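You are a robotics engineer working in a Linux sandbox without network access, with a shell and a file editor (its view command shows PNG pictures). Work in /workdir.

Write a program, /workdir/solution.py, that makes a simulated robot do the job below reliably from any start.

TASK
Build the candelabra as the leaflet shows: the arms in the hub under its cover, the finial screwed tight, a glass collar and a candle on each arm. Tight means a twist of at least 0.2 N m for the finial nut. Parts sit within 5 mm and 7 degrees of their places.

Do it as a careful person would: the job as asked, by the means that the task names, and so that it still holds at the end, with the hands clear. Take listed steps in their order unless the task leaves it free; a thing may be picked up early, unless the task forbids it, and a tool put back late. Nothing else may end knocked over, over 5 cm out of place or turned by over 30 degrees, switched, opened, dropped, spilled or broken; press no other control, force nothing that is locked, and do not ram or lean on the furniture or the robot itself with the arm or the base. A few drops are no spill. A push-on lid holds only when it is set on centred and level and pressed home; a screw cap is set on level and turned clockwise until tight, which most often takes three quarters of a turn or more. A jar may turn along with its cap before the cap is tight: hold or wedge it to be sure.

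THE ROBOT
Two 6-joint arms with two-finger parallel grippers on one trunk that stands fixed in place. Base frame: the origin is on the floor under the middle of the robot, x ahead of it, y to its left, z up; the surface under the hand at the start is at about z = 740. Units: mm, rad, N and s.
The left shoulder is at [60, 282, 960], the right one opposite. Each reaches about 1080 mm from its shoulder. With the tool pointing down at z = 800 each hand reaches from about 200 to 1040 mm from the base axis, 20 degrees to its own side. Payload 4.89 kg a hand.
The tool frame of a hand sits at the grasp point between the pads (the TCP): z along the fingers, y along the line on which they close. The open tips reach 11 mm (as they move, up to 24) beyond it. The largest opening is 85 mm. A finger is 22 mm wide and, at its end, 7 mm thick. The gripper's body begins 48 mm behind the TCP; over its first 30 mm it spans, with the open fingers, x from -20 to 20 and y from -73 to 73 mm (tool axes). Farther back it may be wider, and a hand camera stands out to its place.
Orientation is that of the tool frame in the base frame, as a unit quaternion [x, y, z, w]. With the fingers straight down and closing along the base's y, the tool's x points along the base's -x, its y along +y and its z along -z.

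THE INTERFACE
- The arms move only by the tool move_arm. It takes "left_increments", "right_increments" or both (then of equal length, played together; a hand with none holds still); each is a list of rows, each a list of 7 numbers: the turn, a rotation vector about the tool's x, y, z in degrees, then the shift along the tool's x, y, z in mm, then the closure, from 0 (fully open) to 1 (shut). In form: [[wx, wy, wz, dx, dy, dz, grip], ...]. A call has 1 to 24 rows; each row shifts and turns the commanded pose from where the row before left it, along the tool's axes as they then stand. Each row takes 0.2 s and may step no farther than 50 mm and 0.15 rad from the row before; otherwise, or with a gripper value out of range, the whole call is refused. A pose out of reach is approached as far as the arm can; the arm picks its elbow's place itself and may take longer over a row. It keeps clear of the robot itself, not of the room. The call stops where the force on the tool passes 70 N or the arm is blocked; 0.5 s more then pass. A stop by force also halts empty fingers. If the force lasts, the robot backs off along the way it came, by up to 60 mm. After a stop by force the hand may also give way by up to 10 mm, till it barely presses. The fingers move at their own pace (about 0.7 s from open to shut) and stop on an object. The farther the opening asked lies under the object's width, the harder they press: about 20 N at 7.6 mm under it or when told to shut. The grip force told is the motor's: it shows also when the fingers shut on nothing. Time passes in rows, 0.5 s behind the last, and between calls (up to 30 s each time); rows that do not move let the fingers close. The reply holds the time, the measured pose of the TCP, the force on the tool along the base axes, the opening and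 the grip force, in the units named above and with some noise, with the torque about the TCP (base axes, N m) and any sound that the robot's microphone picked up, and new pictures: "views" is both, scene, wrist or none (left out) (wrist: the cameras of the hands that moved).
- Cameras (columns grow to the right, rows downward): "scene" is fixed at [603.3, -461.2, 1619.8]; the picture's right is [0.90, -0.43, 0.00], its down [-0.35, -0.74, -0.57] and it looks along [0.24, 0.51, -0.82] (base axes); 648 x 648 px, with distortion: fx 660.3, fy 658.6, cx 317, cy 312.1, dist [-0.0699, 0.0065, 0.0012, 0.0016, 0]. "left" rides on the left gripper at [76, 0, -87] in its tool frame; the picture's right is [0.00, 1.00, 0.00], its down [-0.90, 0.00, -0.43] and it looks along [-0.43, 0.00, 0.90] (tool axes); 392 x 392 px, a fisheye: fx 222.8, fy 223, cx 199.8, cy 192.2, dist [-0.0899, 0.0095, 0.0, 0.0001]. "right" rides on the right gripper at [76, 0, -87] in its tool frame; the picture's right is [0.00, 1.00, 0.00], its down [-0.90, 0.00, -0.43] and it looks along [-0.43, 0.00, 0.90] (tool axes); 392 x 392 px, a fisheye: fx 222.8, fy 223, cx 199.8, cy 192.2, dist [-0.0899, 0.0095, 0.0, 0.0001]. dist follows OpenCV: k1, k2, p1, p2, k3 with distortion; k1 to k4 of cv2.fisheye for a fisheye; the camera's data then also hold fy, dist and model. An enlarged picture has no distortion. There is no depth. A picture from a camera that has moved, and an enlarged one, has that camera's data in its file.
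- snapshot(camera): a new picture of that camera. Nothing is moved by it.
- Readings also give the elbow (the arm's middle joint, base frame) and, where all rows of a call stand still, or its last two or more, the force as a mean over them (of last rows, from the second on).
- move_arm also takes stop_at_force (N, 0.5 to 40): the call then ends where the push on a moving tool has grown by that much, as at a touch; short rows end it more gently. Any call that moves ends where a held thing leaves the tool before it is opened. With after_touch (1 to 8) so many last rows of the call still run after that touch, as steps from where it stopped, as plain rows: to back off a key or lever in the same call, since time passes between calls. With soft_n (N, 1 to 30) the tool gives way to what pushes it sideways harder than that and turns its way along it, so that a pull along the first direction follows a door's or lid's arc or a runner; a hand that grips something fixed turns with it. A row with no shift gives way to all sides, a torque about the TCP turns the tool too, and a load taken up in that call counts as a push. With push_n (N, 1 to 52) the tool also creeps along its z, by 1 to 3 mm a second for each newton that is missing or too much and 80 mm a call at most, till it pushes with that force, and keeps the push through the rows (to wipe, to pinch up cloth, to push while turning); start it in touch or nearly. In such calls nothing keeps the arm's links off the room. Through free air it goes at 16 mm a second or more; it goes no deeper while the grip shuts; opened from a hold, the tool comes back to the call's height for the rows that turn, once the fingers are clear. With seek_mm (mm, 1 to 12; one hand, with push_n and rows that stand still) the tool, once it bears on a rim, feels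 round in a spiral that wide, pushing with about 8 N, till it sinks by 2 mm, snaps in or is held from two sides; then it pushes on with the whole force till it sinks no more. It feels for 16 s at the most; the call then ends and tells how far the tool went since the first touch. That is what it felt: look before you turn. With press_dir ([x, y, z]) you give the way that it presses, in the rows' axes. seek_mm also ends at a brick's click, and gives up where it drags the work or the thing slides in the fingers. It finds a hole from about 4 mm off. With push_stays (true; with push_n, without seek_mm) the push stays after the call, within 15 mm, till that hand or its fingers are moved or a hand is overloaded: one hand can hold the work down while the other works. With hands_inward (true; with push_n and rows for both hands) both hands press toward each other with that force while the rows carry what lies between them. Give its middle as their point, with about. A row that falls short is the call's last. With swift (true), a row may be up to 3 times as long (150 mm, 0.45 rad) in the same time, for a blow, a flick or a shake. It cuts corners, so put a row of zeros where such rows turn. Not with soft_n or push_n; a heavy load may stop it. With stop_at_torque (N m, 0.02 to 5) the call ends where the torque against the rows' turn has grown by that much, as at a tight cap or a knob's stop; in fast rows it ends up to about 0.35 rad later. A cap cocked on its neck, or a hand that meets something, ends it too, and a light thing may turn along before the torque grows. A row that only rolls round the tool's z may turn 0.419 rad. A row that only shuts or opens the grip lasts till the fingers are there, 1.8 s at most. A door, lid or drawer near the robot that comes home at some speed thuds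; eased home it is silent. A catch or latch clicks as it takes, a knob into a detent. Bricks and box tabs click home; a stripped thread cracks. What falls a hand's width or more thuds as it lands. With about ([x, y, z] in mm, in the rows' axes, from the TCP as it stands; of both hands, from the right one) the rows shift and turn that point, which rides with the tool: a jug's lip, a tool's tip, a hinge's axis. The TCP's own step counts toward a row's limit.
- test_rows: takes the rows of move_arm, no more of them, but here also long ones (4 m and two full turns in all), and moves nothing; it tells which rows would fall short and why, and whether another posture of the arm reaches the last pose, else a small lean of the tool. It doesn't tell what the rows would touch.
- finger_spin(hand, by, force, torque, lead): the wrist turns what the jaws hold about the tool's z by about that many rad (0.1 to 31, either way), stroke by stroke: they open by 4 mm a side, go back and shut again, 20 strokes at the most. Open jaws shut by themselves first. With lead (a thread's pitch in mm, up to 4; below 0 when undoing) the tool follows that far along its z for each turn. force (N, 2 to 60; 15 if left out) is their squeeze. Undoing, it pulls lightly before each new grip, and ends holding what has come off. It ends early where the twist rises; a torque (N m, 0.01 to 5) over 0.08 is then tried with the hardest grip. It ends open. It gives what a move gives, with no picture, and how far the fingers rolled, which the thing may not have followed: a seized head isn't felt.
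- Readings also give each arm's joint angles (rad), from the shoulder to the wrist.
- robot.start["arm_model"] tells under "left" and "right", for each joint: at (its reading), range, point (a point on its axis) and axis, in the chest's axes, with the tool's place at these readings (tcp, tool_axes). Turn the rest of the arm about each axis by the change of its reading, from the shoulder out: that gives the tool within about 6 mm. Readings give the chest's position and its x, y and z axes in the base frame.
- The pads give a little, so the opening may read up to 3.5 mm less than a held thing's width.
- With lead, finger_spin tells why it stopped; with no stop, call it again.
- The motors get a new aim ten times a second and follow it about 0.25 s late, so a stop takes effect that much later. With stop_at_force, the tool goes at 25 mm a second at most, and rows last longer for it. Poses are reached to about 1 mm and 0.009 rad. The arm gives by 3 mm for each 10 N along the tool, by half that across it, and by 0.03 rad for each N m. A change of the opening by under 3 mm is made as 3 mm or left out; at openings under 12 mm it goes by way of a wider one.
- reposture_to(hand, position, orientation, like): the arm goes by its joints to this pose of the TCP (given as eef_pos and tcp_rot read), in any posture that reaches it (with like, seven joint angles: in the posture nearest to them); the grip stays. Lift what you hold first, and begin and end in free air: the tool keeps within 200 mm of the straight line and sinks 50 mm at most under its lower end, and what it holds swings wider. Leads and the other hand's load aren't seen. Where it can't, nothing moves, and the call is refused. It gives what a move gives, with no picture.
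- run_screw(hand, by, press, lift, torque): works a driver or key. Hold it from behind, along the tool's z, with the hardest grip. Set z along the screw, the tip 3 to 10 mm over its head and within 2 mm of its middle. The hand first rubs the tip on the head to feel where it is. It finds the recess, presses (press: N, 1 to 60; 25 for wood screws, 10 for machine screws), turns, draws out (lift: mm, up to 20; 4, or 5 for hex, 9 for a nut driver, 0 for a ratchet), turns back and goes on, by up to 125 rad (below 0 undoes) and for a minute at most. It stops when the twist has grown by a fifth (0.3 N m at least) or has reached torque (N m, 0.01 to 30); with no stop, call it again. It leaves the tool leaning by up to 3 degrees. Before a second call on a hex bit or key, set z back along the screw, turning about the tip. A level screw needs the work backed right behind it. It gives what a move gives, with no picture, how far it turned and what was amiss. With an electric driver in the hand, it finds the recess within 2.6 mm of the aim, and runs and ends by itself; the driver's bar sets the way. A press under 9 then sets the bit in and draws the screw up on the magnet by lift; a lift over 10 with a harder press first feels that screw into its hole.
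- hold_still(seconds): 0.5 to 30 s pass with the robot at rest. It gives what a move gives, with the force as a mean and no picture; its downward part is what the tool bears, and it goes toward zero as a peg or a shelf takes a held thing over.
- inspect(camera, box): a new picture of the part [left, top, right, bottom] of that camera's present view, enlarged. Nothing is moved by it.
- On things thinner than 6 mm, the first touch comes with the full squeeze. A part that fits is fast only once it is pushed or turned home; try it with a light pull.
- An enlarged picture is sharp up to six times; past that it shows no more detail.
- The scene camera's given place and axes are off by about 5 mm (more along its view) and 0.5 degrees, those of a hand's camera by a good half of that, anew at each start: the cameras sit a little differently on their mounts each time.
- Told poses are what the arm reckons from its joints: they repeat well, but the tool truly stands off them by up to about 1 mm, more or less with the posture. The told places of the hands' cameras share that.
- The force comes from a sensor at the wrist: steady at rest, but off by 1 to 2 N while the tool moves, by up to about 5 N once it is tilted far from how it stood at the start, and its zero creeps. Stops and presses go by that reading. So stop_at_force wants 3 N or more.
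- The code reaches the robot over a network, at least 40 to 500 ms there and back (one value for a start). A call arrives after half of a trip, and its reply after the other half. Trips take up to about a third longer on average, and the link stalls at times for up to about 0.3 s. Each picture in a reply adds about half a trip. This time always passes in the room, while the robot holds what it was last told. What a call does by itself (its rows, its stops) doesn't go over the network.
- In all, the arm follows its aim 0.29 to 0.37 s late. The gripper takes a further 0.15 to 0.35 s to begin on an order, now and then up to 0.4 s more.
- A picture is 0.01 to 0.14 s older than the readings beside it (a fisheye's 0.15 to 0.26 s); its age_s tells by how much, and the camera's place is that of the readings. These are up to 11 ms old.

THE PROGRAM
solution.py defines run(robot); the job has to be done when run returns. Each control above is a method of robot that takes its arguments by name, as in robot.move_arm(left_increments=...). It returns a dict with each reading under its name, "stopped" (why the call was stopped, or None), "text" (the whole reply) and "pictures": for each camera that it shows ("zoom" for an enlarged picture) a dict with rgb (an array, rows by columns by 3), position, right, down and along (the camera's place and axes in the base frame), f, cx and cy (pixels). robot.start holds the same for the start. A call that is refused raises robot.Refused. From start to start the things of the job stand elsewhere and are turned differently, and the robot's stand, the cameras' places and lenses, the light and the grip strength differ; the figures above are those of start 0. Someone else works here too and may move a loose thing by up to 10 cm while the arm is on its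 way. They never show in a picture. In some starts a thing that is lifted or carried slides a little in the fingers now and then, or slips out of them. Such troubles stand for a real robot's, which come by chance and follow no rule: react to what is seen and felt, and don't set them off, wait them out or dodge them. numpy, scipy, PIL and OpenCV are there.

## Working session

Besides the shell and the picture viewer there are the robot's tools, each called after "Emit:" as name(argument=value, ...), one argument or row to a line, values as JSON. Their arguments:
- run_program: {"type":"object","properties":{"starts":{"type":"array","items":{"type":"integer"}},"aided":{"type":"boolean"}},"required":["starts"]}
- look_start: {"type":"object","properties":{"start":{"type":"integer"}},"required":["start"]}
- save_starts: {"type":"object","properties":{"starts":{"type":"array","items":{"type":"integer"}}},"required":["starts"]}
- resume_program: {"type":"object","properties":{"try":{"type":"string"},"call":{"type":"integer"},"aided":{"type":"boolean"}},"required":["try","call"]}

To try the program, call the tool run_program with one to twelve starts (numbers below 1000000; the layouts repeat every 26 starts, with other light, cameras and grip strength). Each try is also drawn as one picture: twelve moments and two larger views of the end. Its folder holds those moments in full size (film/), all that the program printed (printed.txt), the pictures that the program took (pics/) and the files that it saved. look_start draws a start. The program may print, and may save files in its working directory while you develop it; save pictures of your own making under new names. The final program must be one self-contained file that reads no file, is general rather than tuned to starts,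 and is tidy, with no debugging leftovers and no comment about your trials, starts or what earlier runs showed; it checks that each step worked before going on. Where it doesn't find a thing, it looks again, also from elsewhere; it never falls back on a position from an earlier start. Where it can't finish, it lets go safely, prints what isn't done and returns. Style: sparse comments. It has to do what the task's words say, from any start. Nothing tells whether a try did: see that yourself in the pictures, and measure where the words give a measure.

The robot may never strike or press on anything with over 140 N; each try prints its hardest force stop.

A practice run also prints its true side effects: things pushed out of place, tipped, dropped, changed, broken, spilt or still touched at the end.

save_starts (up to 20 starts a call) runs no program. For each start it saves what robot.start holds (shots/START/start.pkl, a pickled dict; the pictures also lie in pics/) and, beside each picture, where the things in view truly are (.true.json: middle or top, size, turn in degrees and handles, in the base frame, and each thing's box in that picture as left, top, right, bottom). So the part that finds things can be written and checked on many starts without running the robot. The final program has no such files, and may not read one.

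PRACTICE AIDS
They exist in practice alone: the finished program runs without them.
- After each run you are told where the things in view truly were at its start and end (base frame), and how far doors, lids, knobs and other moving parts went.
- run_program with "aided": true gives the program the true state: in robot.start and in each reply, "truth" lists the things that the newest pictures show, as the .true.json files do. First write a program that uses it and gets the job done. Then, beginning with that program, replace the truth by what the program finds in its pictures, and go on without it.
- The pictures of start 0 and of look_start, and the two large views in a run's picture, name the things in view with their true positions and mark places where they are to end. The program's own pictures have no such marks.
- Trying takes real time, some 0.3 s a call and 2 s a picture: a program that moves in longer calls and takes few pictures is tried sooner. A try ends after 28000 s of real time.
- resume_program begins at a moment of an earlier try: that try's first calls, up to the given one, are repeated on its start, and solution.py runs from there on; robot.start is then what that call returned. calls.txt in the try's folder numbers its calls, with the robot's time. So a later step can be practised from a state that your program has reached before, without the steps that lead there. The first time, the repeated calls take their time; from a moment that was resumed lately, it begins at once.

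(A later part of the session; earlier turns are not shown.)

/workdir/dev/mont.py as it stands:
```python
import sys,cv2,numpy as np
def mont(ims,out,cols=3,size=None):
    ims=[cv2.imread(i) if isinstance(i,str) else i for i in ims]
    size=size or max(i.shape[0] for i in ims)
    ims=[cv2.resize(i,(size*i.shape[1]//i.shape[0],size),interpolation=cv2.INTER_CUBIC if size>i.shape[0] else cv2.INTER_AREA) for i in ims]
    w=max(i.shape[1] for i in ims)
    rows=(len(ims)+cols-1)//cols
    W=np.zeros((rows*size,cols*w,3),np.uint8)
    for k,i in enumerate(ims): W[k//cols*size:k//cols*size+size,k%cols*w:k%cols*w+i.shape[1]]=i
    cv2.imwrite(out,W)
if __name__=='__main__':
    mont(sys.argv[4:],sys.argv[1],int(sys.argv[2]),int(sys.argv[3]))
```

```bash
cd /workdir && cat dev/h_plan.py dev/z_debug.py dev/env.py dev/build.py dev/ed.py
```

```text
# ---------------------------------------------------------------- planning grasps

APPROACH = np.array([0, 10, 22, 36, 52, 75.0])
HOVER, PASSING = 70.0, 14.0
SPINS = pose(rot(EZ, around(15)))


class Place(collections.namedtuple('Place', 'name seat offset depth spins')):
    """Where a part belongs: on which thing, and how deep it slides on."""

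    @property
    def goals(self):
        return self.seat.T @ self.offset @ self.spins

    @property
    def point(self):
        return apply(self.seat.T, self.offset[:3, 3])

    def lifted(self, goal, height):
        """The part's pose so high over a goal, which is given in the frame of the seat."""
        return self.seat.T @ goal @ pose(p=np.multiply.outer(height, EZ))

    def height(self, thing):
        return (thing.T[:3, 3] - self.point) @ self.seat.T[:3, 2]

    def holds(self, thing):
        off = thing.T[:3, 3] - self.point
        return norm(off[:2]) < 3 and off[2] < (10 if self.name == 'finial' else 2.5) and angle(thing.T[:3, 2], EZ) < 6


def widest(width, clear, margins):
    return next((min(width + margin, 85) for margin in margins if clear(min(width + margin, 85))), None)


class Planner:
    """Finds how a part can get to its place: at once, by way of the table, or from hand to hand."""

    def __init__(self, scout, thing, place, gap=1.5):
        self.scout, self.thing, self.place, self.gap = scout, thing, place, gap
        self.things, self.grasps, self.known = scout.others(thing), grasps(thing.shape), {}

    def once(self, key, work):
            self.known[key] = work()

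    def leaving(self, hand, tool, width, things, margins):
        """The opening at which the fingers can come to the pose and close there, or None."""
        if room(hand, tool[None], width + 4, things)[0] < self.gap:
            return None
        return widest(width, lambda opening: room(hand, back(tool, APPROACH), opening, things).min() >= self.gap, margins)

    def settings(self, hand, grasp, goals, rise):
        """The goals at which the hand can set the part on from above and let go, each with that opening and its cost."""
        tools, margin = goals @ grasp.tool, 0.05 + 0.12 * self.gap
        cost = (hand.strain(tools, margin) + hand.strain(above(tools, rise), margin)) / 2
        cost += norm(hand.chain.inverse(tools)[0] - hand.joints) / 300
        for k in np.argsort(cost)[:np.isfinite(cost).sum()]:
            opening = self.leaving(hand, tools[k], grasp.width, self.things, (18, 10))
            if opening and room(hand, above(tools[k], np.linspace(0, rise, 7)), grasp.width, self.things).min() >= self.gap:
                if self.thing.shape.distance(apply(back(grasp.tool, APPROACH), gripper(round(opening)).skin)).min() > 1:
                    yield goals[k], opening, cost[k]

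    def direct(self, hand, grasp):
        if self.thing.name == 'arm' and grasp.width > 20:
            return None
        if angle(grasp.tool[:3, 2], -EZ) > (8 if self.thing.name == 'finial' else 65):
            return None
        return self.once((hand.name, grasp.kind), lambda: next(self.settings(hand, grasp, self.place.goals, self.place.depth + HOVER), None))

    def spots(self):
        """Free places on the bare table, the nearest to the middle and to the part first."""
        P = lattice(np.arange(self.scout.table[0, 0] + 55, 900, 25), np.arange(-300, 500, 25), [TABLE + 6])
        gaps = np.min([thing.distance(P + h * EZ) - 25 * (thing.name not in BOARDS) for thing in self.things for h in (0, 100)], 0)
        cost = norm(P - self.thing.middle) / 200 + np.maximum(90 - gaps, 0) / 25 + np.max([norm(P - h.chain.base) for h in self.scout.hands], 0) / 80
        return [p - 6 * EZ for p in P[np.argsort(cost)][gaps[np.argsort(cost)] > self.thing.shape.reach + 5][:10]]

    def by_table(self, hand, grasp):
        if self.thing.name == 'arm' or angle(grasp.tool[:3, 2], -EZ) > 62:
            return None

        def work():
            for k, spot in enumerate(self.once('spots', self.spots)):
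                setting = next(self.settings(hand, grasp, moved(SPINS, spot), 25), None)
                if setting and self.once(('from', k), lambda: self.pick(pose(p=spot), [self.direct])):
                    return setting
        return self.once(('table', hand.name, grasp.kind), work)

    def apart(self, first, second):
        """The gap between two hands while a part goes from the first grasp to the second."""
        gaps = []
        for still, moving in ((first, second), (second, first)):
            claw = gripper(round(moving.width + PASSING))
            skin = apply(inv(still.tool) @ back(moving.tool, APPROACH[:5:2]), claw.skin)
            near = np.abs(skin - claw.middle).max(-1) < 115
            gaps.append(np.min(gripper(round(still.width)).distance(skin[near]) - np.tile(claw.room, (3, 1))[near], initial=25))
        return min(gaps)

    def by_hands(self, giver, grasp, way=None):
        """Where the giver holds the part out, the other hand's grasp on it, and how awkward that is."""
        taker, way = giver.other, way or self.direct
        axes = np.array([g.tool[:3, 2] for g in self.grasps])
        spread = angle(axes, grasp.tool[:3, 2])
        cost = np.array([g.cost for g in self.grasps]) + np.abs(spread - 110) / 40 + angle(axes, -EZ) / 40
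        options = (k for k in np.argsort(cost) if spread[k] > 60 and way(taker, self.grasps[k]))
        gaps = {k: self.apart(grasp, self.grasps[k]) for k in itertools.islice(options, 14)}
        awkward = {k: cost[k] + max(6 - gap, 0) for k, gap in gaps.items() if gap > 1 + self.gap}
        for k in sorted(awkward, key=awkward.get)[:3]:
            meeting = self.meeting(giver, grasp, self.grasps[k])
            if meeting is not None:
                return meeting, self.grasps[k], awkward[k]
        return None

    def meeting(self, giver, grasp, second):
        taker, a = giver.other, lattice(around(30), [0, 25, 45, 65, 85], around(30))
        R = rot(EZ, a[:, 0]) @ rot(EY, -a[:, 1]) @ DOWN @ rot(EZ, a[:, 2]) @ grasp.tool[:3, :3].T
        P = lattice([720, 820], [-80, 40, 160, 280], [880, 960, 1040])
        poses = pose(R[:, None], P - (R @ self.thing.shape.middle)[:, None]).reshape(-1, 4, 4)
        cost = giver.strain(poses @ grasp.tool) + taker.strain(poses @ second.tool) + poses[:, 2, 3] / 150
        for k in np.argsort(cost)[:min(np.isfinite(cost).sum(), 60)]:
            gives, takes = back(poses[k] @ grasp.tool, [0, 75]), back(poses[k] @ second.tool, [0, 75, 120])
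            limbs = giver.body(gives[0], grasp.width)[1:]
            if room(giver, gives, 85, self.things).min() >= 24 and room(taker, takes, 85, self.things + limbs).min() >= 24:
                return poses[k]
        return None

    def by_both(self, giver, grasp):
        return self.by_hands(giver, grasp, self.by_table)

    def pick(self, T, ways, avoided=()):
        """The handiest grasp on the part at T from which one of the ways leads on: hand, grasp and opening."""
        tools, own = T @ np.array([g.tool for g in self.grasps]), np.array([g.cost for g in self.grasps])
        for tool in avoided:
            own = own + 3 * (angle(tools[:, :3, 1], tool[:3, 1]) + angle(tools[:, :3, 2], tool[:3, 2]) < 40)
        hands = self.scout.hands
        cost = np.array([hand.strain(tools, 0.15) + hand.strain(back(tools, APPROACH[-1])) + own +
                         norm(T[:3, 3] - hand.chain.base) / 250 for hand in hands])
        cost[:, angle(tools[:, :3, 2], -EZ) > 68] = np.inf
        order = np.argsort(cost, None)[:np.isfinite(cost).sum()]
        things = self.things + [Thing(self.thing.shape, T)]
        for way in ways:
            alone, found = way in (self.direct, self.by_table), []
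            for h, k in zip(*np.unravel_index(order, cost.shape)):
                hand, grasp = hands[h], self.grasps[k]
                if found and cost[h, k] > min(found)[0] + 2 * (not alone) or len(found) > 30:
                    break
                setting = way(hand, grasp) if alone else (None, None, 0)
                if not setting or found and alone and cost[h, k] + setting[2] > min(found)[0]:
                    continue
                gap = room(hand, tools[k, None], grasp.width + 4, self.things)[0]
                opening = gap >= self.gap and widest(
                    grasp.width, lambda w: room(hand, back(tools[k], APPROACH), w, things).min() >= self.gap, (26, 18, 11))
                if opening and room(hand, above(tools[k], [15, 35]), grasp.width, self.things).min() > 0:
                    tight = max(4 - gap, 0) / 2 + (min(grasp.width + 26, 85) - opening) / 10
                    found.append((cost[h, k] + setting[2] + tight, h, k, opening))
            found.sort()
            if not alone:
                passings = ((option, way(hands[option[1]], self.grasps[option[2]])) for option in found)
                passings = itertools.islice((pair for pair in passings if pair[1]), 6)
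                found = [option for option, passing in sorted(passings, key=lambda pair: pair[0][0] + pair[1][2])]
            if found:
                _, h, k, opening = found[0]
                return hands[h], self.grasps[k], opening
        return None


# ================================================================ development only
import pickle, time, traceback, os
np.set_printoptions(precision=2, suppress=True, linewidth=200)
_T0 = time.time()
_NAMES = {'candelabra foot': 'foot', 'glass bead': 'bead', 'arm hub': 'hub', 'candelabra arm': 'arm', 'hub cover': 'cover',
          'glass collar': 'collar', 'finial nut': 'finial', 'short candle': 'candle'}
Rig.count, Rig.truth, Rig.clock, Rig.base_count = 0, (), 0.0, 0

def _fmt(x):
    if isinstance(x, (float, np.floating)): return f'{x:.2f}'
    if isinstance(x, np.ndarray): return '[' + ' '.join(f'{v:.2f}' for v in x.ravel()) + ']'
    if isinstance(x, (list, tuple)): return '(' + ', '.join(_fmt(v) for v in x) + ')'
    return str(x)

def _note(self, *a):
    with open('log.txt', 'a') as f:
        f.write(f'{self.count:4d} {time.time() - _T0:5.0f}s ' + ' '.join(_fmt(x) for x in a) + '\n')

def _trace(self, control, arguments, reply):
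    self.count += 1; self.last = reply
    self.clock = reply.get('time_s', self.clock)
    if reply.get('truth') and control == 'inspect': self.truth = reply['truth']
    with open('trace.txt', 'a') as f:
        a = {k: (len(v) if k.endswith('increments') else v) for k, v in arguments.items() if k != 'box'}
        h = arguments.get('hand') or arguments.get('camera') or ('left' if 'left_increments' in arguments else 'right' if 'right_increments' in arguments else None)
        f.write(f"{self.count} t={self.clock} {control} {a} " + (' '.join(f"{reply.get(h + '_' + k)}" for k in ('eef_pos', 'wrist_force', 'ft_torque', 'opening')) if h and control != 'inspect' else '') + f" {reply.get('stopped') or ''} "
                + ' | '.join(l for l in reply['text'].split('\n') if not l.startswith(('left_', 'right_', 'time_s', 'chest', 'truth')))[:300] * (control != 'inspect') + '\n')

def _state(self):
    ix = lambda t: None if t is None or t not in self.things else self.things.index(t)
    return dict(count=self.count, clock=self.clock, table=self.table, things=[(t.name, t.T, t.score, t.lost, ix(t.seat)) for t in self.things],
                built=[ix(t) for t in self.built], hands=[(h.T, h.opening, h.mount, h.closure, ix(h.load), h.grasp and tuple(h.grasp)) for h in self.hands])

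def _restore(self, s):
    self.count, self.table = s['count'], s['table']
    self.things = [Thing(self.kit[n], T) for n, T, *_ in s['things']]
    for t, (_, _, t.score, t.lost, k) in zip(self.things, s['things']):
        t.seat = None if k is None else self.things[k]
    self.built = [self.things[k] for k in s['built']]
    for h, (h.T, h.opening, h.mount, h.closure, k, g) in zip(self.hands, s['hands']):
        h.load, h.grasp = None if k is None else self.things[k], g and Grasp(*g)
    self.failed, self.attitude, self.tight = [], np.eye(3), len(self.built) > 8

def _keep(self, view, hand):
    with open('views.pkl', 'ab') as f:
        pickle.dump(dict(state=_state(self), hand=hand.name, f=view.f, cx=view.centre[0], cy=view.centre[1], camera=view.camera,
                         truth=self.truth, jpg=cv2.imencode('.webp', view.rgb, [cv2.IMWRITE_WEBP_QUALITY, 101])[1] if KEEP_RGB else None), f)

def _checkpoint(self, tag='step', **extra):
    pickle.dump(dict(_state(self), start=self.first, extra=extra, tag=tag), open(f'state_{self.count}.pkl', 'wb'))
    self.note('CHECKPOINT', tag, len(self.built), 't=', self.clock)
    self.extra = extra
    if STOP(self, tag): raise SystemExit

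def _compare(self, thing):
    c = [t for t in self.truth if _NAMES.get(t['name']) == thing.name]
    if c:
        t = min(c, key=lambda t: norm(thing.middle - t['centre']))
        self.note('   truth', thing.name, 'at', thing.middle, 'err', thing.middle - t['centre'], 'tilt', angle(thing.T[:3, 2], EZ), t['tilt'], 'yaw', heading(thing.T[:3, 0]), t['yaw'])

def _halt(self, trouble):
    self.troubles = getattr(self, 'troubles', 0) + 1
    _checkpoint(self, 'trouble')
    if self.troubles > MAX_TROUBLES: raise SystemExit

Rig.note, Rig.trace, Rig.keep, Rig.checkpoint, Rig.compare, Rig.halt = _note, _trace, _keep, _checkpoint, _compare, _halt
RESUME, MAX_TROUBLES, KEEP_RGB, EXPERIMENT = None, 99, False, None
STOP = lambda self, tag: False

class _Start:
    def __init__(self, robot, start): self.__dict__.update(robot=robot, start=start)
    def __getattr__(self, k): return getattr(self.robot, k)

def run(robot):
    b = None
    try:
        if RESUME:
            s = pickle.load(open(RESUME, 'rb'))
            b = Builder(_Start(robot, s['start'])); b.first = s['start']; _restore(b, s)
            for h in b.hands: h.read(robot.start)
            if EXPERIMENT: EXPERIMENT(b, s['extra'])
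            else: b.assemble()
        else:
            b = Builder(robot)
            b.first = {k: v for k, v in robot.start.items() if k not in ('pictures', 'truth')}
            b.first['pictures'] = {k: {a: x for a, x in p.items() if a != 'rgb'} for k, p in robot.start['pictures'].items()}
            EXPERIMENT(b, {}) if EXPERIMENT else b.build()
        print('BUILT', len(b.built), f'{time.time() - _T0:.0f}s')
    except SystemExit:
        print('halted at', len(b.built), f'{time.time() - _T0:.0f}s')
    except Trouble as e:
        print('GAVE UP', len(b.built), e)
    except Exception:
        print(traceback.format_exc()[-1200:])
import sys,glob,pickle,time,json,os
sys.path.insert(0,'/workdir/dev')
for _f in sorted(glob.glob('/workdir/dev/[a-j]_*.py'))+['/workdir/dev/z_debug.py']: exec(compile(open(_f).read(),_f,'exec'))
from mont import mont
Rig.note=lambda self,*a: print(*[_fmt(x) for x in a])
class _R:
    class Refused(Exception): pass
def rundir(run): return run if isinstance(run,str) and '/' in run else glob.glob(f'/workdir/runs/{run}*')[0]
def records(run):
    out={}
    with open(rundir(run)+'/views.pkl','rb') as f:
        while True:
            try: r=pickle.load(f)
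            except EOFError: return out
            r['dir']=rundir(run); out[r['state']['count']]=r
_first=None
def builder(state):
    global _first
    if _first is None:
        r=_R(); r.start=pickle.load(open('/workdir/shots/0/start.pkl','rb')); _first=Builder(r)
    b=copy.copy(_first); b.hands=[copy.copy(h) for h in b.hands]; b.hands[0].other,b.hands[1].other=b.hands[::-1]
    _restore(b,state); return b
def pic_of(r):
    fs=sorted(glob.glob(r['dir']+'/pics/*_zoom.png'))
    k=sorted(records(r['dir'])).index(r['state']['count'])
    return cv2.imread(fs[k])[...,::-1].copy()
def view_of(r):
    b=builder(r['state']); h=b.hands[HANDS.index(r['hand'])]
    return View(dict(r,rgb=pic_of(r)),r['camera']).behind(h.body()[:1]+h.other.body())
def draw(view,items,scale=1,crop=None):
    im=cv2.resize(view.rgb[...,::-1],None,fx=scale,fy=scale,interpolation=cv2.INTER_CUBIC)
    U=[]
    for shape,T in items:
        P,N,w,o,_=view.edges(shape,T)
        uv=(view.project(P)[0]+.5)*scale-.5; U.append(uv)
        for u,oo in zip(uv,o): cv2.circle(im,(int(round(u[0])),int(round(u[1]))),1,(0,255,0) if oo else (255,255,0),-1)
    if crop and len(np.concatenate(U)):
        U=np.concatenate(U); c=(U.min(0)+U.max(0))/2; r=(U.max(0)-U.min(0)).max()/2*crop+5
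        im=cv2.getRectSubPix(im,(int(2*r),int(2*r)),tuple(c))
    return im
def show(run,counts,out='/workdir/m1.png',cols=3,size=440,model=True,crop=None):
    R=records(run); ims=[]
    for c in counts:
        v=view_of(R[c]); b=builder(R[c]['state'])
        im=draw(v,[(t.shape,t.T) for t in b.things if t.name in ORDER and model]); cv2.putText(im,str(c),(5,25),0,.8,(0,0,255),2); ims.append(im)
    mont(ims,out,cols,size)
def replay_examine(run,counts,name):
    R=records(run); b=builder(R[counts[0]]['state']); V=[view_of(R[c]) for c in counts]; b.truth=R[counts[-1]]['truth']
    P=V[0].eye+0; ray=unit(V[0].rays(V[0].size/2))
    thing=min([t for t in b.things if t.name==name],key=lambda t:norm(np.cross(t.middle-P,ray)))
    it=iter([V[:2],V[2:3],V[3:]]); b.look_around=lambda *a,**k: next(it); b.grip=lambda *a:None
    return b,thing,V,b.examine(thing)
"""build.py final | build.py [python statements appended to the dev build] ; @file appends a file"""
import sys,glob,re
src=''.join(open(f).read() for f in sorted(glob.glob('/workdir/dev/[a-j]_*.py')))
if sys.argv[1:]==['final']:
    src=''.join(l for l in src.splitlines(True) if not l.rstrip().endswith('#D'))
else:
    src+=open('/workdir/dev/z_debug.py').read()+'\n'+'\n'.join(open(a[1:]).read() if a[0]=='@' else a for a in sys.argv[1:])+'\n'
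compile(src,'solution.py','exec')
open('/workdir/solution.py','w').write(src)
print(len(src.splitlines()),'lines')
def sub(f,a,b,n=1):
    f='/workdir/dev/'+f+'.py'
    s=open(f).read(); assert s.count(a)>=1,(f,a); assert n==0 or s.count(a)==1,('many',f,a); open(f,'w').write(s.replace(a,b))
```

```bash
cd /workdir && cat dev/i_job.py
```

```text
# ---------------------------------------------------------------- building

ORDER = ['foot', 'bead', 'hub'] + ['arm'] * 3 + ['cover', 'finial'] + ['collar'] * 3 + ['candle'] * 3
STACK = dict(zip(('bead', 'hub', 'cover', 'finial'), np.cumsum([SEAT, BEAD_HEIGHT, HUB_HEIGHT, COVER_HEIGHT])))
THREAD, PITCH, TIGHT, ENOUGH = 8.0, 1.25, 0.32, 0.25
SAG = 1.5


class Mover(Scout):
    """Takes parts up, passes them on and sets them down."""

    @property
    def carrier(self):
        return next((hand for hand in self.hands if hand.load), None)

    def withdraw(self, hand):
        """Draws the hand out from among the things: upward with a load, else along its fingers."""
        if not hand.load and hand.closure > 0.99:
            self.grip(hand, hand.opening + 12)
        things = self.obstacles(hand)
        path = (above if hand.load else back)(hand.T, np.arange(0, 160, 5.0))
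        path = path[:max(1, np.argmax(np.r_[hand.chain.inverse(path)[1] < 0, True]))]
        clear = np.argmax(np.r_[self.clearance(hand, path, things)[:-1] > 16, True])
        if clear:
            self.feel(hand, path[clear], 22, 5)

    def close_on(self, hand, thing, grasp):
        tool = thing.T @ grasp.tool
        self.glide(hand, back(tool, 22))
        if self.feel(hand, tool, 6, 3) and norm(hand.T[:3, 3] - tool[:3, 3]) > 2:
            raise Trouble(f'the fingers met something on the way to the {thing.name}')
        self.grip(hand, 0)
        self.note('gripped', thing.name, hand.opening, hand.force, self.last[hand.name + '_grip_force'])  #D
        if not -5 < hand.opening - grasp.width < 3:
            raise Trouble(f'the fingers did not close well on the {thing.name}')
        hand.load, hand.grasp = thing, grasp._replace(tool=inv(thing.T) @ hand.T, kind='held')

    def take(self, thing, hand, grasp, opening):
        self.note('take', thing.name, hand.name, grasp[1:], opening, angle((thing.T @ grasp.tool)[:3, 2], -EZ), angle(grasp.tool[:3, 2], -EZ))  #D
        self.failed.append(thing.T @ grasp.tool)
        self.grip(hand, opening)
        self.travel(hand, back(thing.T @ grasp.tool, APPROACH[-1]))
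        self.rest()
        view = self.picture(hand, thing.middle, 2 * thing.shape.reach + 40).behind(thing.near(self.others(thing), 40))
        T = fit(thing.shape, thing.T, [view], FINE, leash(thing.shape, thing.T, (1.5, 1.5, 0.4), 1.0))
        self.note('recheck', apply(T, thing.shape.middle) - thing.middle, support(thing.shape, T, [view], 0.45))  #D
        if support(thing.shape, T, [view], 0.45) < 0.6 * SURE[thing.name]:
            raise Trouble(f'the {thing.name} is not where it was')
        thing.T, self.attitude = T, T[:3, :3]
        self.close_on(hand, thing, grasp)
        self.withdraw(hand)
        if self.clearance(hand, hand.T[None], self.obstacles(hand))[0] < 3:
            raise Trouble(f'the {thing.name} does not come free')
        self.failed.pop()
        self.watch_load(hand)
        return hand

    def let_go(self, hand, opening):
        hand.load = None
        self.grip(hand, opening)
        self.glide(hand, back(hand.T, APPROACH[-1]))

    def put_down(self, hand, goal, opening):
        self.note('put down', hand.load.name, goal[:3, 3])  #D
        self.travel(hand, above(goal @ hand.grasp.tool, 25))
        self.watch_load(hand)
        self.glide(hand, above(goal @ hand.grasp.tool, 5))
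        self.feel(hand, above(goal @ hand.grasp.tool, -4), 3, 0.8)
        self.note('down', hand.load.T[:3, 3], hand.force)  #D
        hand.load.T = moved(goal, (hand.load.T[:3, 3] - goal[:3, 3]) * [1, 1, 0])
        self.let_go(hand, opening)

    def lay_aside(self, hand):
        """Puts the held part on a free place of the table, if it can in the way that it lay before."""
        shape, planner = hand.load.shape, Planner(self, hand.load, None, 0.0)
        for R, spot in itertools.product([self.attitude, *rot(EX, [0, 90, -90])], planner.spots()):
            goals = moved(SPINS @ pose(R, -R @ shape.middle), spot)
            goals = above(goals, TABLE - apply(goals[0], shape.skin)[:, 2].min())
            if setting := next(planner.settings(hand, hand.grasp, goals, 25), None):
                return self.put_down(hand, *setting[:2])

    def hand_over(self, giver, meeting, grasp):
        taker, thing = giver.other, giver.load
        self.note('hand over', giver.name, meeting[:3, 3], grasp[1:])  #D
        self.travel(giver, meeting @ giver.grasp.tool)
        self.grip(taker, grasp.width + PASSING)
        self.travel(taker, back(thing.T @ grasp.tool, APPROACH[-1]))
        self.rest()
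        views = [self.picture(hand, thing.middle, 2 * thing.shape.reach + 35) for hand in (giver, taker)]
        self.watch_load(giver, views[:1])
        if not self.watch_load(giver, views[1:], (1.5, 1.5, 1.5)):
            raise Trouble(f'the {thing.name} is not seen in the fingers')
        self.close_on(taker, thing, grasp)
        self.let_go(giver, giver.grasp.width + PASSING)
        self.park(giver)
        self.watch_load(taker)
        return taker


class Builder(Mover):
    """Goes through the leaflet's steps."""
    tight = False

    def build(self):
        self.persist(self.take_stock)
        self.built.append(next(thing for thing in self.things if thing.name == 'foot'))
        self.persist(self.bring_foot)
        self.checkpoint()  #D
        self.assemble()

    def assemble(self):
        for _ in range(3):
            while self.missing():
                self.persist(self.add_part)
                if self.made('finial') and not self.tight:
                    self.persist(self.tighten)
                self.checkpoint()  #D
            self.persist(self.review)
            if not self.missing():
                return
        raise Trouble('parts do not stay in their places')

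    def made(self, name):
        return [thing for thing in self.built if thing.name == name]

    def missing(self):
        return [name for k, name in enumerate(ORDER) if ORDER[:k].count(name) >= len(self.made(name))]

    def persist(self, step):
        self.failed = []
        for attempt in range(10):
            try:
                for hand in self.hands if attempt else ():
                    self.withdraw(hand)
                return step()
            except Trouble as trouble:
                print(f'Trying again, as {trouble}.')
                self.note('TROUBLE', str(trouble))  #D
                self.halt(trouble)  #D
                last = trouble
        raise last

    def bring_foot(self):
        """Stands the foot where both hands can work around it."""
        foot, hand = self.built[0], self.carrier
        if not hand:
            self.locate_work(self.free_hand(foot.middle))
        P = lattice(np.arange(self.table[0, 0] + 85, 800, 10), np.arange(-200, 400, 10), [TABLE + 4])
        gaps = np.min([thing.distance(P) for thing in self.others(foot)], 0)
        parts = np.min([norm((P - t.middle)[:, :2]) - t.shape.reach for t in self.others(foot) if t.name in ORDER], 0)
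        cost = np.max([norm((P - h.chain.base)[:, :2]) for h in self.hands], 0) / 30 + \
            (np.maximum(190 - parts, 0) / 30) ** 2 + np.maximum(80 - gaps, 0)
        place = Place('foot', Thing(foot.shape, pose(p=P[np.argmin(cost)] - 4 * EZ)), pose(), 0, SPINS)
        if not hand:
            planner = Planner(self, foot, place)
            if not (plan := planner.pick(foot.T, [planner.direct], self.failed)):
                return
            hand = self.take(foot, *plan)
        if not (setting := Planner(self, foot, place, -1).direct(hand, hand.grasp)):
            self.lay_aside(hand)
            raise Trouble('the foot cannot be set down there')
        self.put_down(hand, *setting[:2])
        self.locate_work(hand)

    def places(self, name):
        """The free places for such a part, the farthest from the hand that is likely to bring it first."""
        if name in STACK:
            return [Place(name, self.built[0], pose(p=STACK[name] * EZ), ROD_TOP - STACK[name], SPINS)]
        if name == 'arm':
            sockets = pose(rot(EZ, around(120))) @ pose(p=(SOCKET_RADIUS, 0, HUB_TOP))
            places = [Place(name, self.made('hub')[0], socket, PEG, pose()[None]) for socket in sockets]
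        else:
            height = PAN if name == 'collar' else CUP_FLOOR
            places = [Place(name, arm, pose(p=(CUP, 0, height)), CUP_RIM - height, SPINS) for arm in self.made('arm')]
        places = [place for place in places if all(norm(place.point - thing.T[:3, 3]) > 15 for thing in self.made(name))]
        return sorted(places, key=lambda place: -norm(place.point - self.hands[1].chain.base))

    def add_part(self):
        name, count = self.missing()[0], len(self.built)
        for _ in range(4):
            if hand := self.carrier or self.fetch(name):
                self.deliver(hand)
            if len(self.built) > count:
                return
        raise Trouble(f'the {name} did not get to its place')

    def fetch(self, name):
        """Takes up such a part and returns the hand; or None, if a part that was lost turns out to sit in its place."""
        loose = [thing for thing in self.things if thing.name == name and thing not in self.built]
        loose.sort(key=lambda thing: (not thing.lost, -round(thing.skin[:, 2].max() / 15), thing.middle[0]))
        for thing in loose:
            self.park(self.free_hand(thing.middle).other)
            place = min(self.places(name), key=lambda place: norm(place.point - thing.T[:3, 3]))
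            if norm((place.point - thing.T[:3, 3])[:2]) < 40 and thing.T[2, 3] > place.point[2] - 10:
                self.locate_work(self.free_hand(place.point))
                if self.examine_on(thing, place) and place.holds(thing):
                    return self.accept(thing, place)
            elif not thing.lost:
                thing.lost = not self.examine(thing)
            if thing.lost:
                thing = self.recover(thing)
            for gap, place in itertools.product((1.5, 0), self.places(name)):
                planner = Planner(self, thing, place, gap)
                if plan := planner.pick(thing.T, [planner.direct, planner.by_table, planner.by_hands, planner.by_both], self.failed):
                    return self.take(thing, *plan)
        raise Trouble(f'no {name} can be grasped')

    def deliver(self, hand):
        thing = hand.load
        for _ in range(3):
            planners = [Planner(self, thing, place, gap) for place in self.places(thing.name) for gap in (0.3, -1.3)]
            for planner in planners:
                if setting := planner.direct(hand, hand.grasp):
                    return self.set_on(hand, planner.place, *setting[:2])
            if setting := planners[0].by_table(hand, hand.grasp):
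                return self.put_down(hand, *setting[:2])
            passings = (way(hand, hand.grasp) for planner in planners for way in (planner.by_hands, planner.by_both))
            if not (passing := next(filter(None, passings), None)):
                break
            hand = self.hand_over(hand, *passing[:2])
        self.lay_aside(hand)
        raise Trouble(f'the {thing.name} cannot be brought to its place in this grasp')

    def set_on(self, hand, place, goal, opening):
        thing, spin = hand.load, inv(place.seat.T) @ goal
        self.note('set on', thing.name, hand.name, goal[:3, 3], opening, angle((goal @ hand.grasp.tool)[:3, 2], -EZ))  #D
        self.travel(hand, place.lifted(spin, place.depth + HOVER) @ hand.grasp.tool)
        self.line_up(hand, place, False)
        for attempt in range(3):
            self.glide(hand, place.lifted(spin, place.depth + 6) @ hand.grasp.tool, 15)
            if attempt or thing.name == 'arm':
                self.line_up(hand, place, True)
                self.glide(hand, place.lifted(spin, place.depth + 4) @ hand.grasp.tool)
            self.checkpoint('hover', spin=spin, opening=opening)  #D
            if self.lower(hand, place, spin):
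                break
            self.feel(hand, above(hand.T, place.depth + 4 - place.height(thing)), 10, 4)
        else:
            raise Trouble(f'the {thing.name} does not go on')
        thing.T = place.lifted(spin, THREAD * (thing.name == 'finial')) @ pose(rot(EY, SAG * (thing.name == 'arm')))
        self.let_go(hand, opening)
        self.confirm(hand, thing)
        self.accept(thing, place)
        self.park(hand.other)

    def accept(self, thing, place):
        thing.seat = place.seat
        self.built.append(thing)

    def line_up(self, hand, place, helped):
        """Measures the held part against its seat, with the hand's own camera and, if helped, the other hand's."""
        thing, helper = hand.load, hand.other
        entry = place.point + place.depth * EZ
        anchors = [place.seat] + [part for part in self.built[-1:] if place.name in STACK and part.name in STACK]
        views = []
        if helped:
            tool = self.viewpoint(helper, entry + 3 * EZ, 25, [apply(hand.T, hand.mount[:3, 3])], hand.body() + [thing] + self.built,
                                  slants=(50, 62, 72), avoid=hand.body(above(hand.T, -place.depth - 10), 85))
            if tool is not None and self.route(helper, tool) is not None:
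                self.grip(helper, 85)
                self.travel(helper, tool)
                self.rest()
                views.append(self.picture(helper, entry + 5 * EZ, 110))
        if not views:
            self.rest()
        views.append(self.picture(hand, entry - 10 * EZ, 130))
        if not self.watch_load(hand, [self.picture(hand, thing.middle, 2 * thing.shape.reach + 25)]) and not helped:
            self.line_up(hand, place, True)
        screens = [thing] + [part for part in self.built if part not in anchors]
        for _ in range(len(views)):
            if not self.track(anchors, [view.behind(screens) for view in views]):
                self.locate_work(helper)
                raise Trouble(f'the {place.seat.name} was not where it had been')
            views = [self.aligned(view, anchors, screens) or view for view in views] if helped else views
        if len(views) > 1:
            self.watch_load(hand, views, (2, 2, 2))

    def lower(self, hand, place, spin):
        """Slides the held part down to its seat, feeling for the hole if it meets the rim. Tells whether it got there."""
        thing = hand.load
        home = 2.0 + THREAD * (thing.name == 'finial')
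        marks = np.unique(np.r_[np.arange(-7, 5, 1.0), np.arange(5, place.depth - 5, 4.0), np.arange(-5, 5, 1.0) + place.depth])[::-1]
        for force in (4, 8, 8):
            self.follow(hand, place.lifted(spin, marks[marks < place.height(thing)]) @ hand.grasp.tool, stop_at_force=force)
            self.note('lowered', place.height(thing), hand.force, hand.torque)  #D
            if place.height(thing) < home:
                return True
            if force > 4 and place.height(thing) > place.depth - 2.5:
                self.call('move_arm', **{hand.name + '_increments': [[0, 0, 0, 0, 0, 0, 1]] * 3}, push_n=8, seek_mm=4,
                          press_dir=(-EZ @ hand.T[:3, :3]).tolist())
                self.note('sought', inv(place.lifted(spin, 0)) @ thing.T[:, 3], self.last['stopped'])  #D
                if place.height(thing) > place.depth - 2.5:
                    break
                hand.grasp = hand.grasp._replace(tool=inv(place.lifted(spin, place.height(thing))) @ hand.T)
                if place.height(thing) < home:
                    return True
        return False

    def confirm(self, hand, thing):
        """Checks that the part, just let go, is where it should be."""
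        self.rest()
        view = self.picture(hand, thing.middle, 2 * thing.shape.reach + 50).behind(thing.near(self.built, 100))
        ties = [tie_point(np.zeros(3), axis, thing.T[:3, 3], 0.8) for axis in np.eye(3)] + leash(thing.shape, thing.T, 20, 2)
        T = fit(thing.shape, thing.T, [view], (3,) + FINE, ties)
        score, off = support(thing.shape, T, [view], 0.45), T[:3, 3] - thing.T[:3, 3]
        self.note('confirm', thing.name, off, np.degrees(turn_between(thing.T, T)), score)  #D
        if score < 0.8 * SURE[thing.name] or norm(off) > 2.5:
            raise Trouble(f'the {thing.name} does not seem to sit in its place')
        if thing.name == 'arm':
            thing.T = T
        self.compare(thing)  #D

    def tighten(self):
        """Spins the finial down its thread until the wrist feels the torque."""
        foot, finial = self.built[0], self.made('finial')[0]
        if self.failed:
            self.locate_work(self.free_hand(foot.middle))
        self.failed.append(finial.T)
        place = self.places('finial')[0]
        planner, grasp = Planner(self, finial, place, 0.3), next(g for g in grasps(finial.shape) if g.kind == (6, 0))
        hands = [hand for hand in self.hands if planner.direct(hand, grasp)]
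        if not hands:
            raise Trouble('the finial is out of reach')
        hand = min(hands, key=lambda hand: norm(hand.T[:3, 3] - finial.middle))
        goal, opening, _ = planner.direct(hand, grasp)
        spin, height = inv(foot.T) @ goal, np.clip(place.height(finial), 0, THREAD)
        self.grip(hand, opening)
        self.travel(hand, back(place.lifted(spin, height) @ grasp.tool, APPROACH[-1]))
        self.rest()
        anchors = [foot, *self.made('cover'), finial]
        if not self.track(anchors, [self.picture(hand, finial.middle, 110).behind(self.made('arm') + self.made('hub'))]):
            raise Trouble('the finial is not where it was')
        self.glide(hand, back(place.lifted(spin, height) @ grasp.tool, 25))
        left = 2 * np.pi * height / PITCH
        for _ in range(6):
            finial.T = place.lifted(spin, max(left, 0) * PITCH / 2 / np.pi)
            self.feel(hand, pose(hand.T[:3, :3], (finial.T @ grasp.tool)[:3, 3]), 6, 3)
            reply = self.call('finger_spin', hand=hand.name, by=float(np.clip(left + 6, 4, 31)), force=25,
                              torque=TIGHT if left > -5 else ENOUGH, lead=PITCH)
            left -= abs(reply['fingers rolled'])
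            self.note('spin', left, reply['stopped'], hand.T[:3, 3], hand.opening)  #D
            if 'torque' in (reply['stopped'] or ''):
                break
        else:
            raise Trouble('the finial does not get tight')
        finial.T = place.lifted(spin, 0)
        self.let_go(hand, opening)
        self.confirm(hand, finial)
        self.tight = True
        self.locate_work(hand)

    def review(self):
        """Looks the finished candelabra over, takes parts that have left it off the list, and clears the hands."""
        hand = self.free_hand(self.built[0].middle)
        self.park(hand.other)
        views = self.look_around(hand, self.made('finial')[0].middle, 300, 2)
        for thing in self.made('candle') + self.made('collar'):
            seen = [view.behind([part for part in self.built if part is not thing]) for view in views]
            T = fit(thing.shape, thing.T, seen, (3,) + FINE, leash(thing.shape, thing.T, 2, 2))
            self.note('review', thing.name, T[:3, 3] - thing.T[:3, 3], support(thing.shape, T, seen))  #D
            if support(thing.shape, T, seen) < SURE[thing.name] or norm(T[:3, 3] - thing.T[:3, 3]) > 4:
                self.built.remove(thing)
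        self.park(hand)


def run(robot):
    builder = Builder(robot)
    try:
        builder.build()
        print('The candelabra is built.')
    except Trouble as trouble:
        print(f'Stopped, as {trouble}. Not done: {", ".join(builder.missing())}')
```

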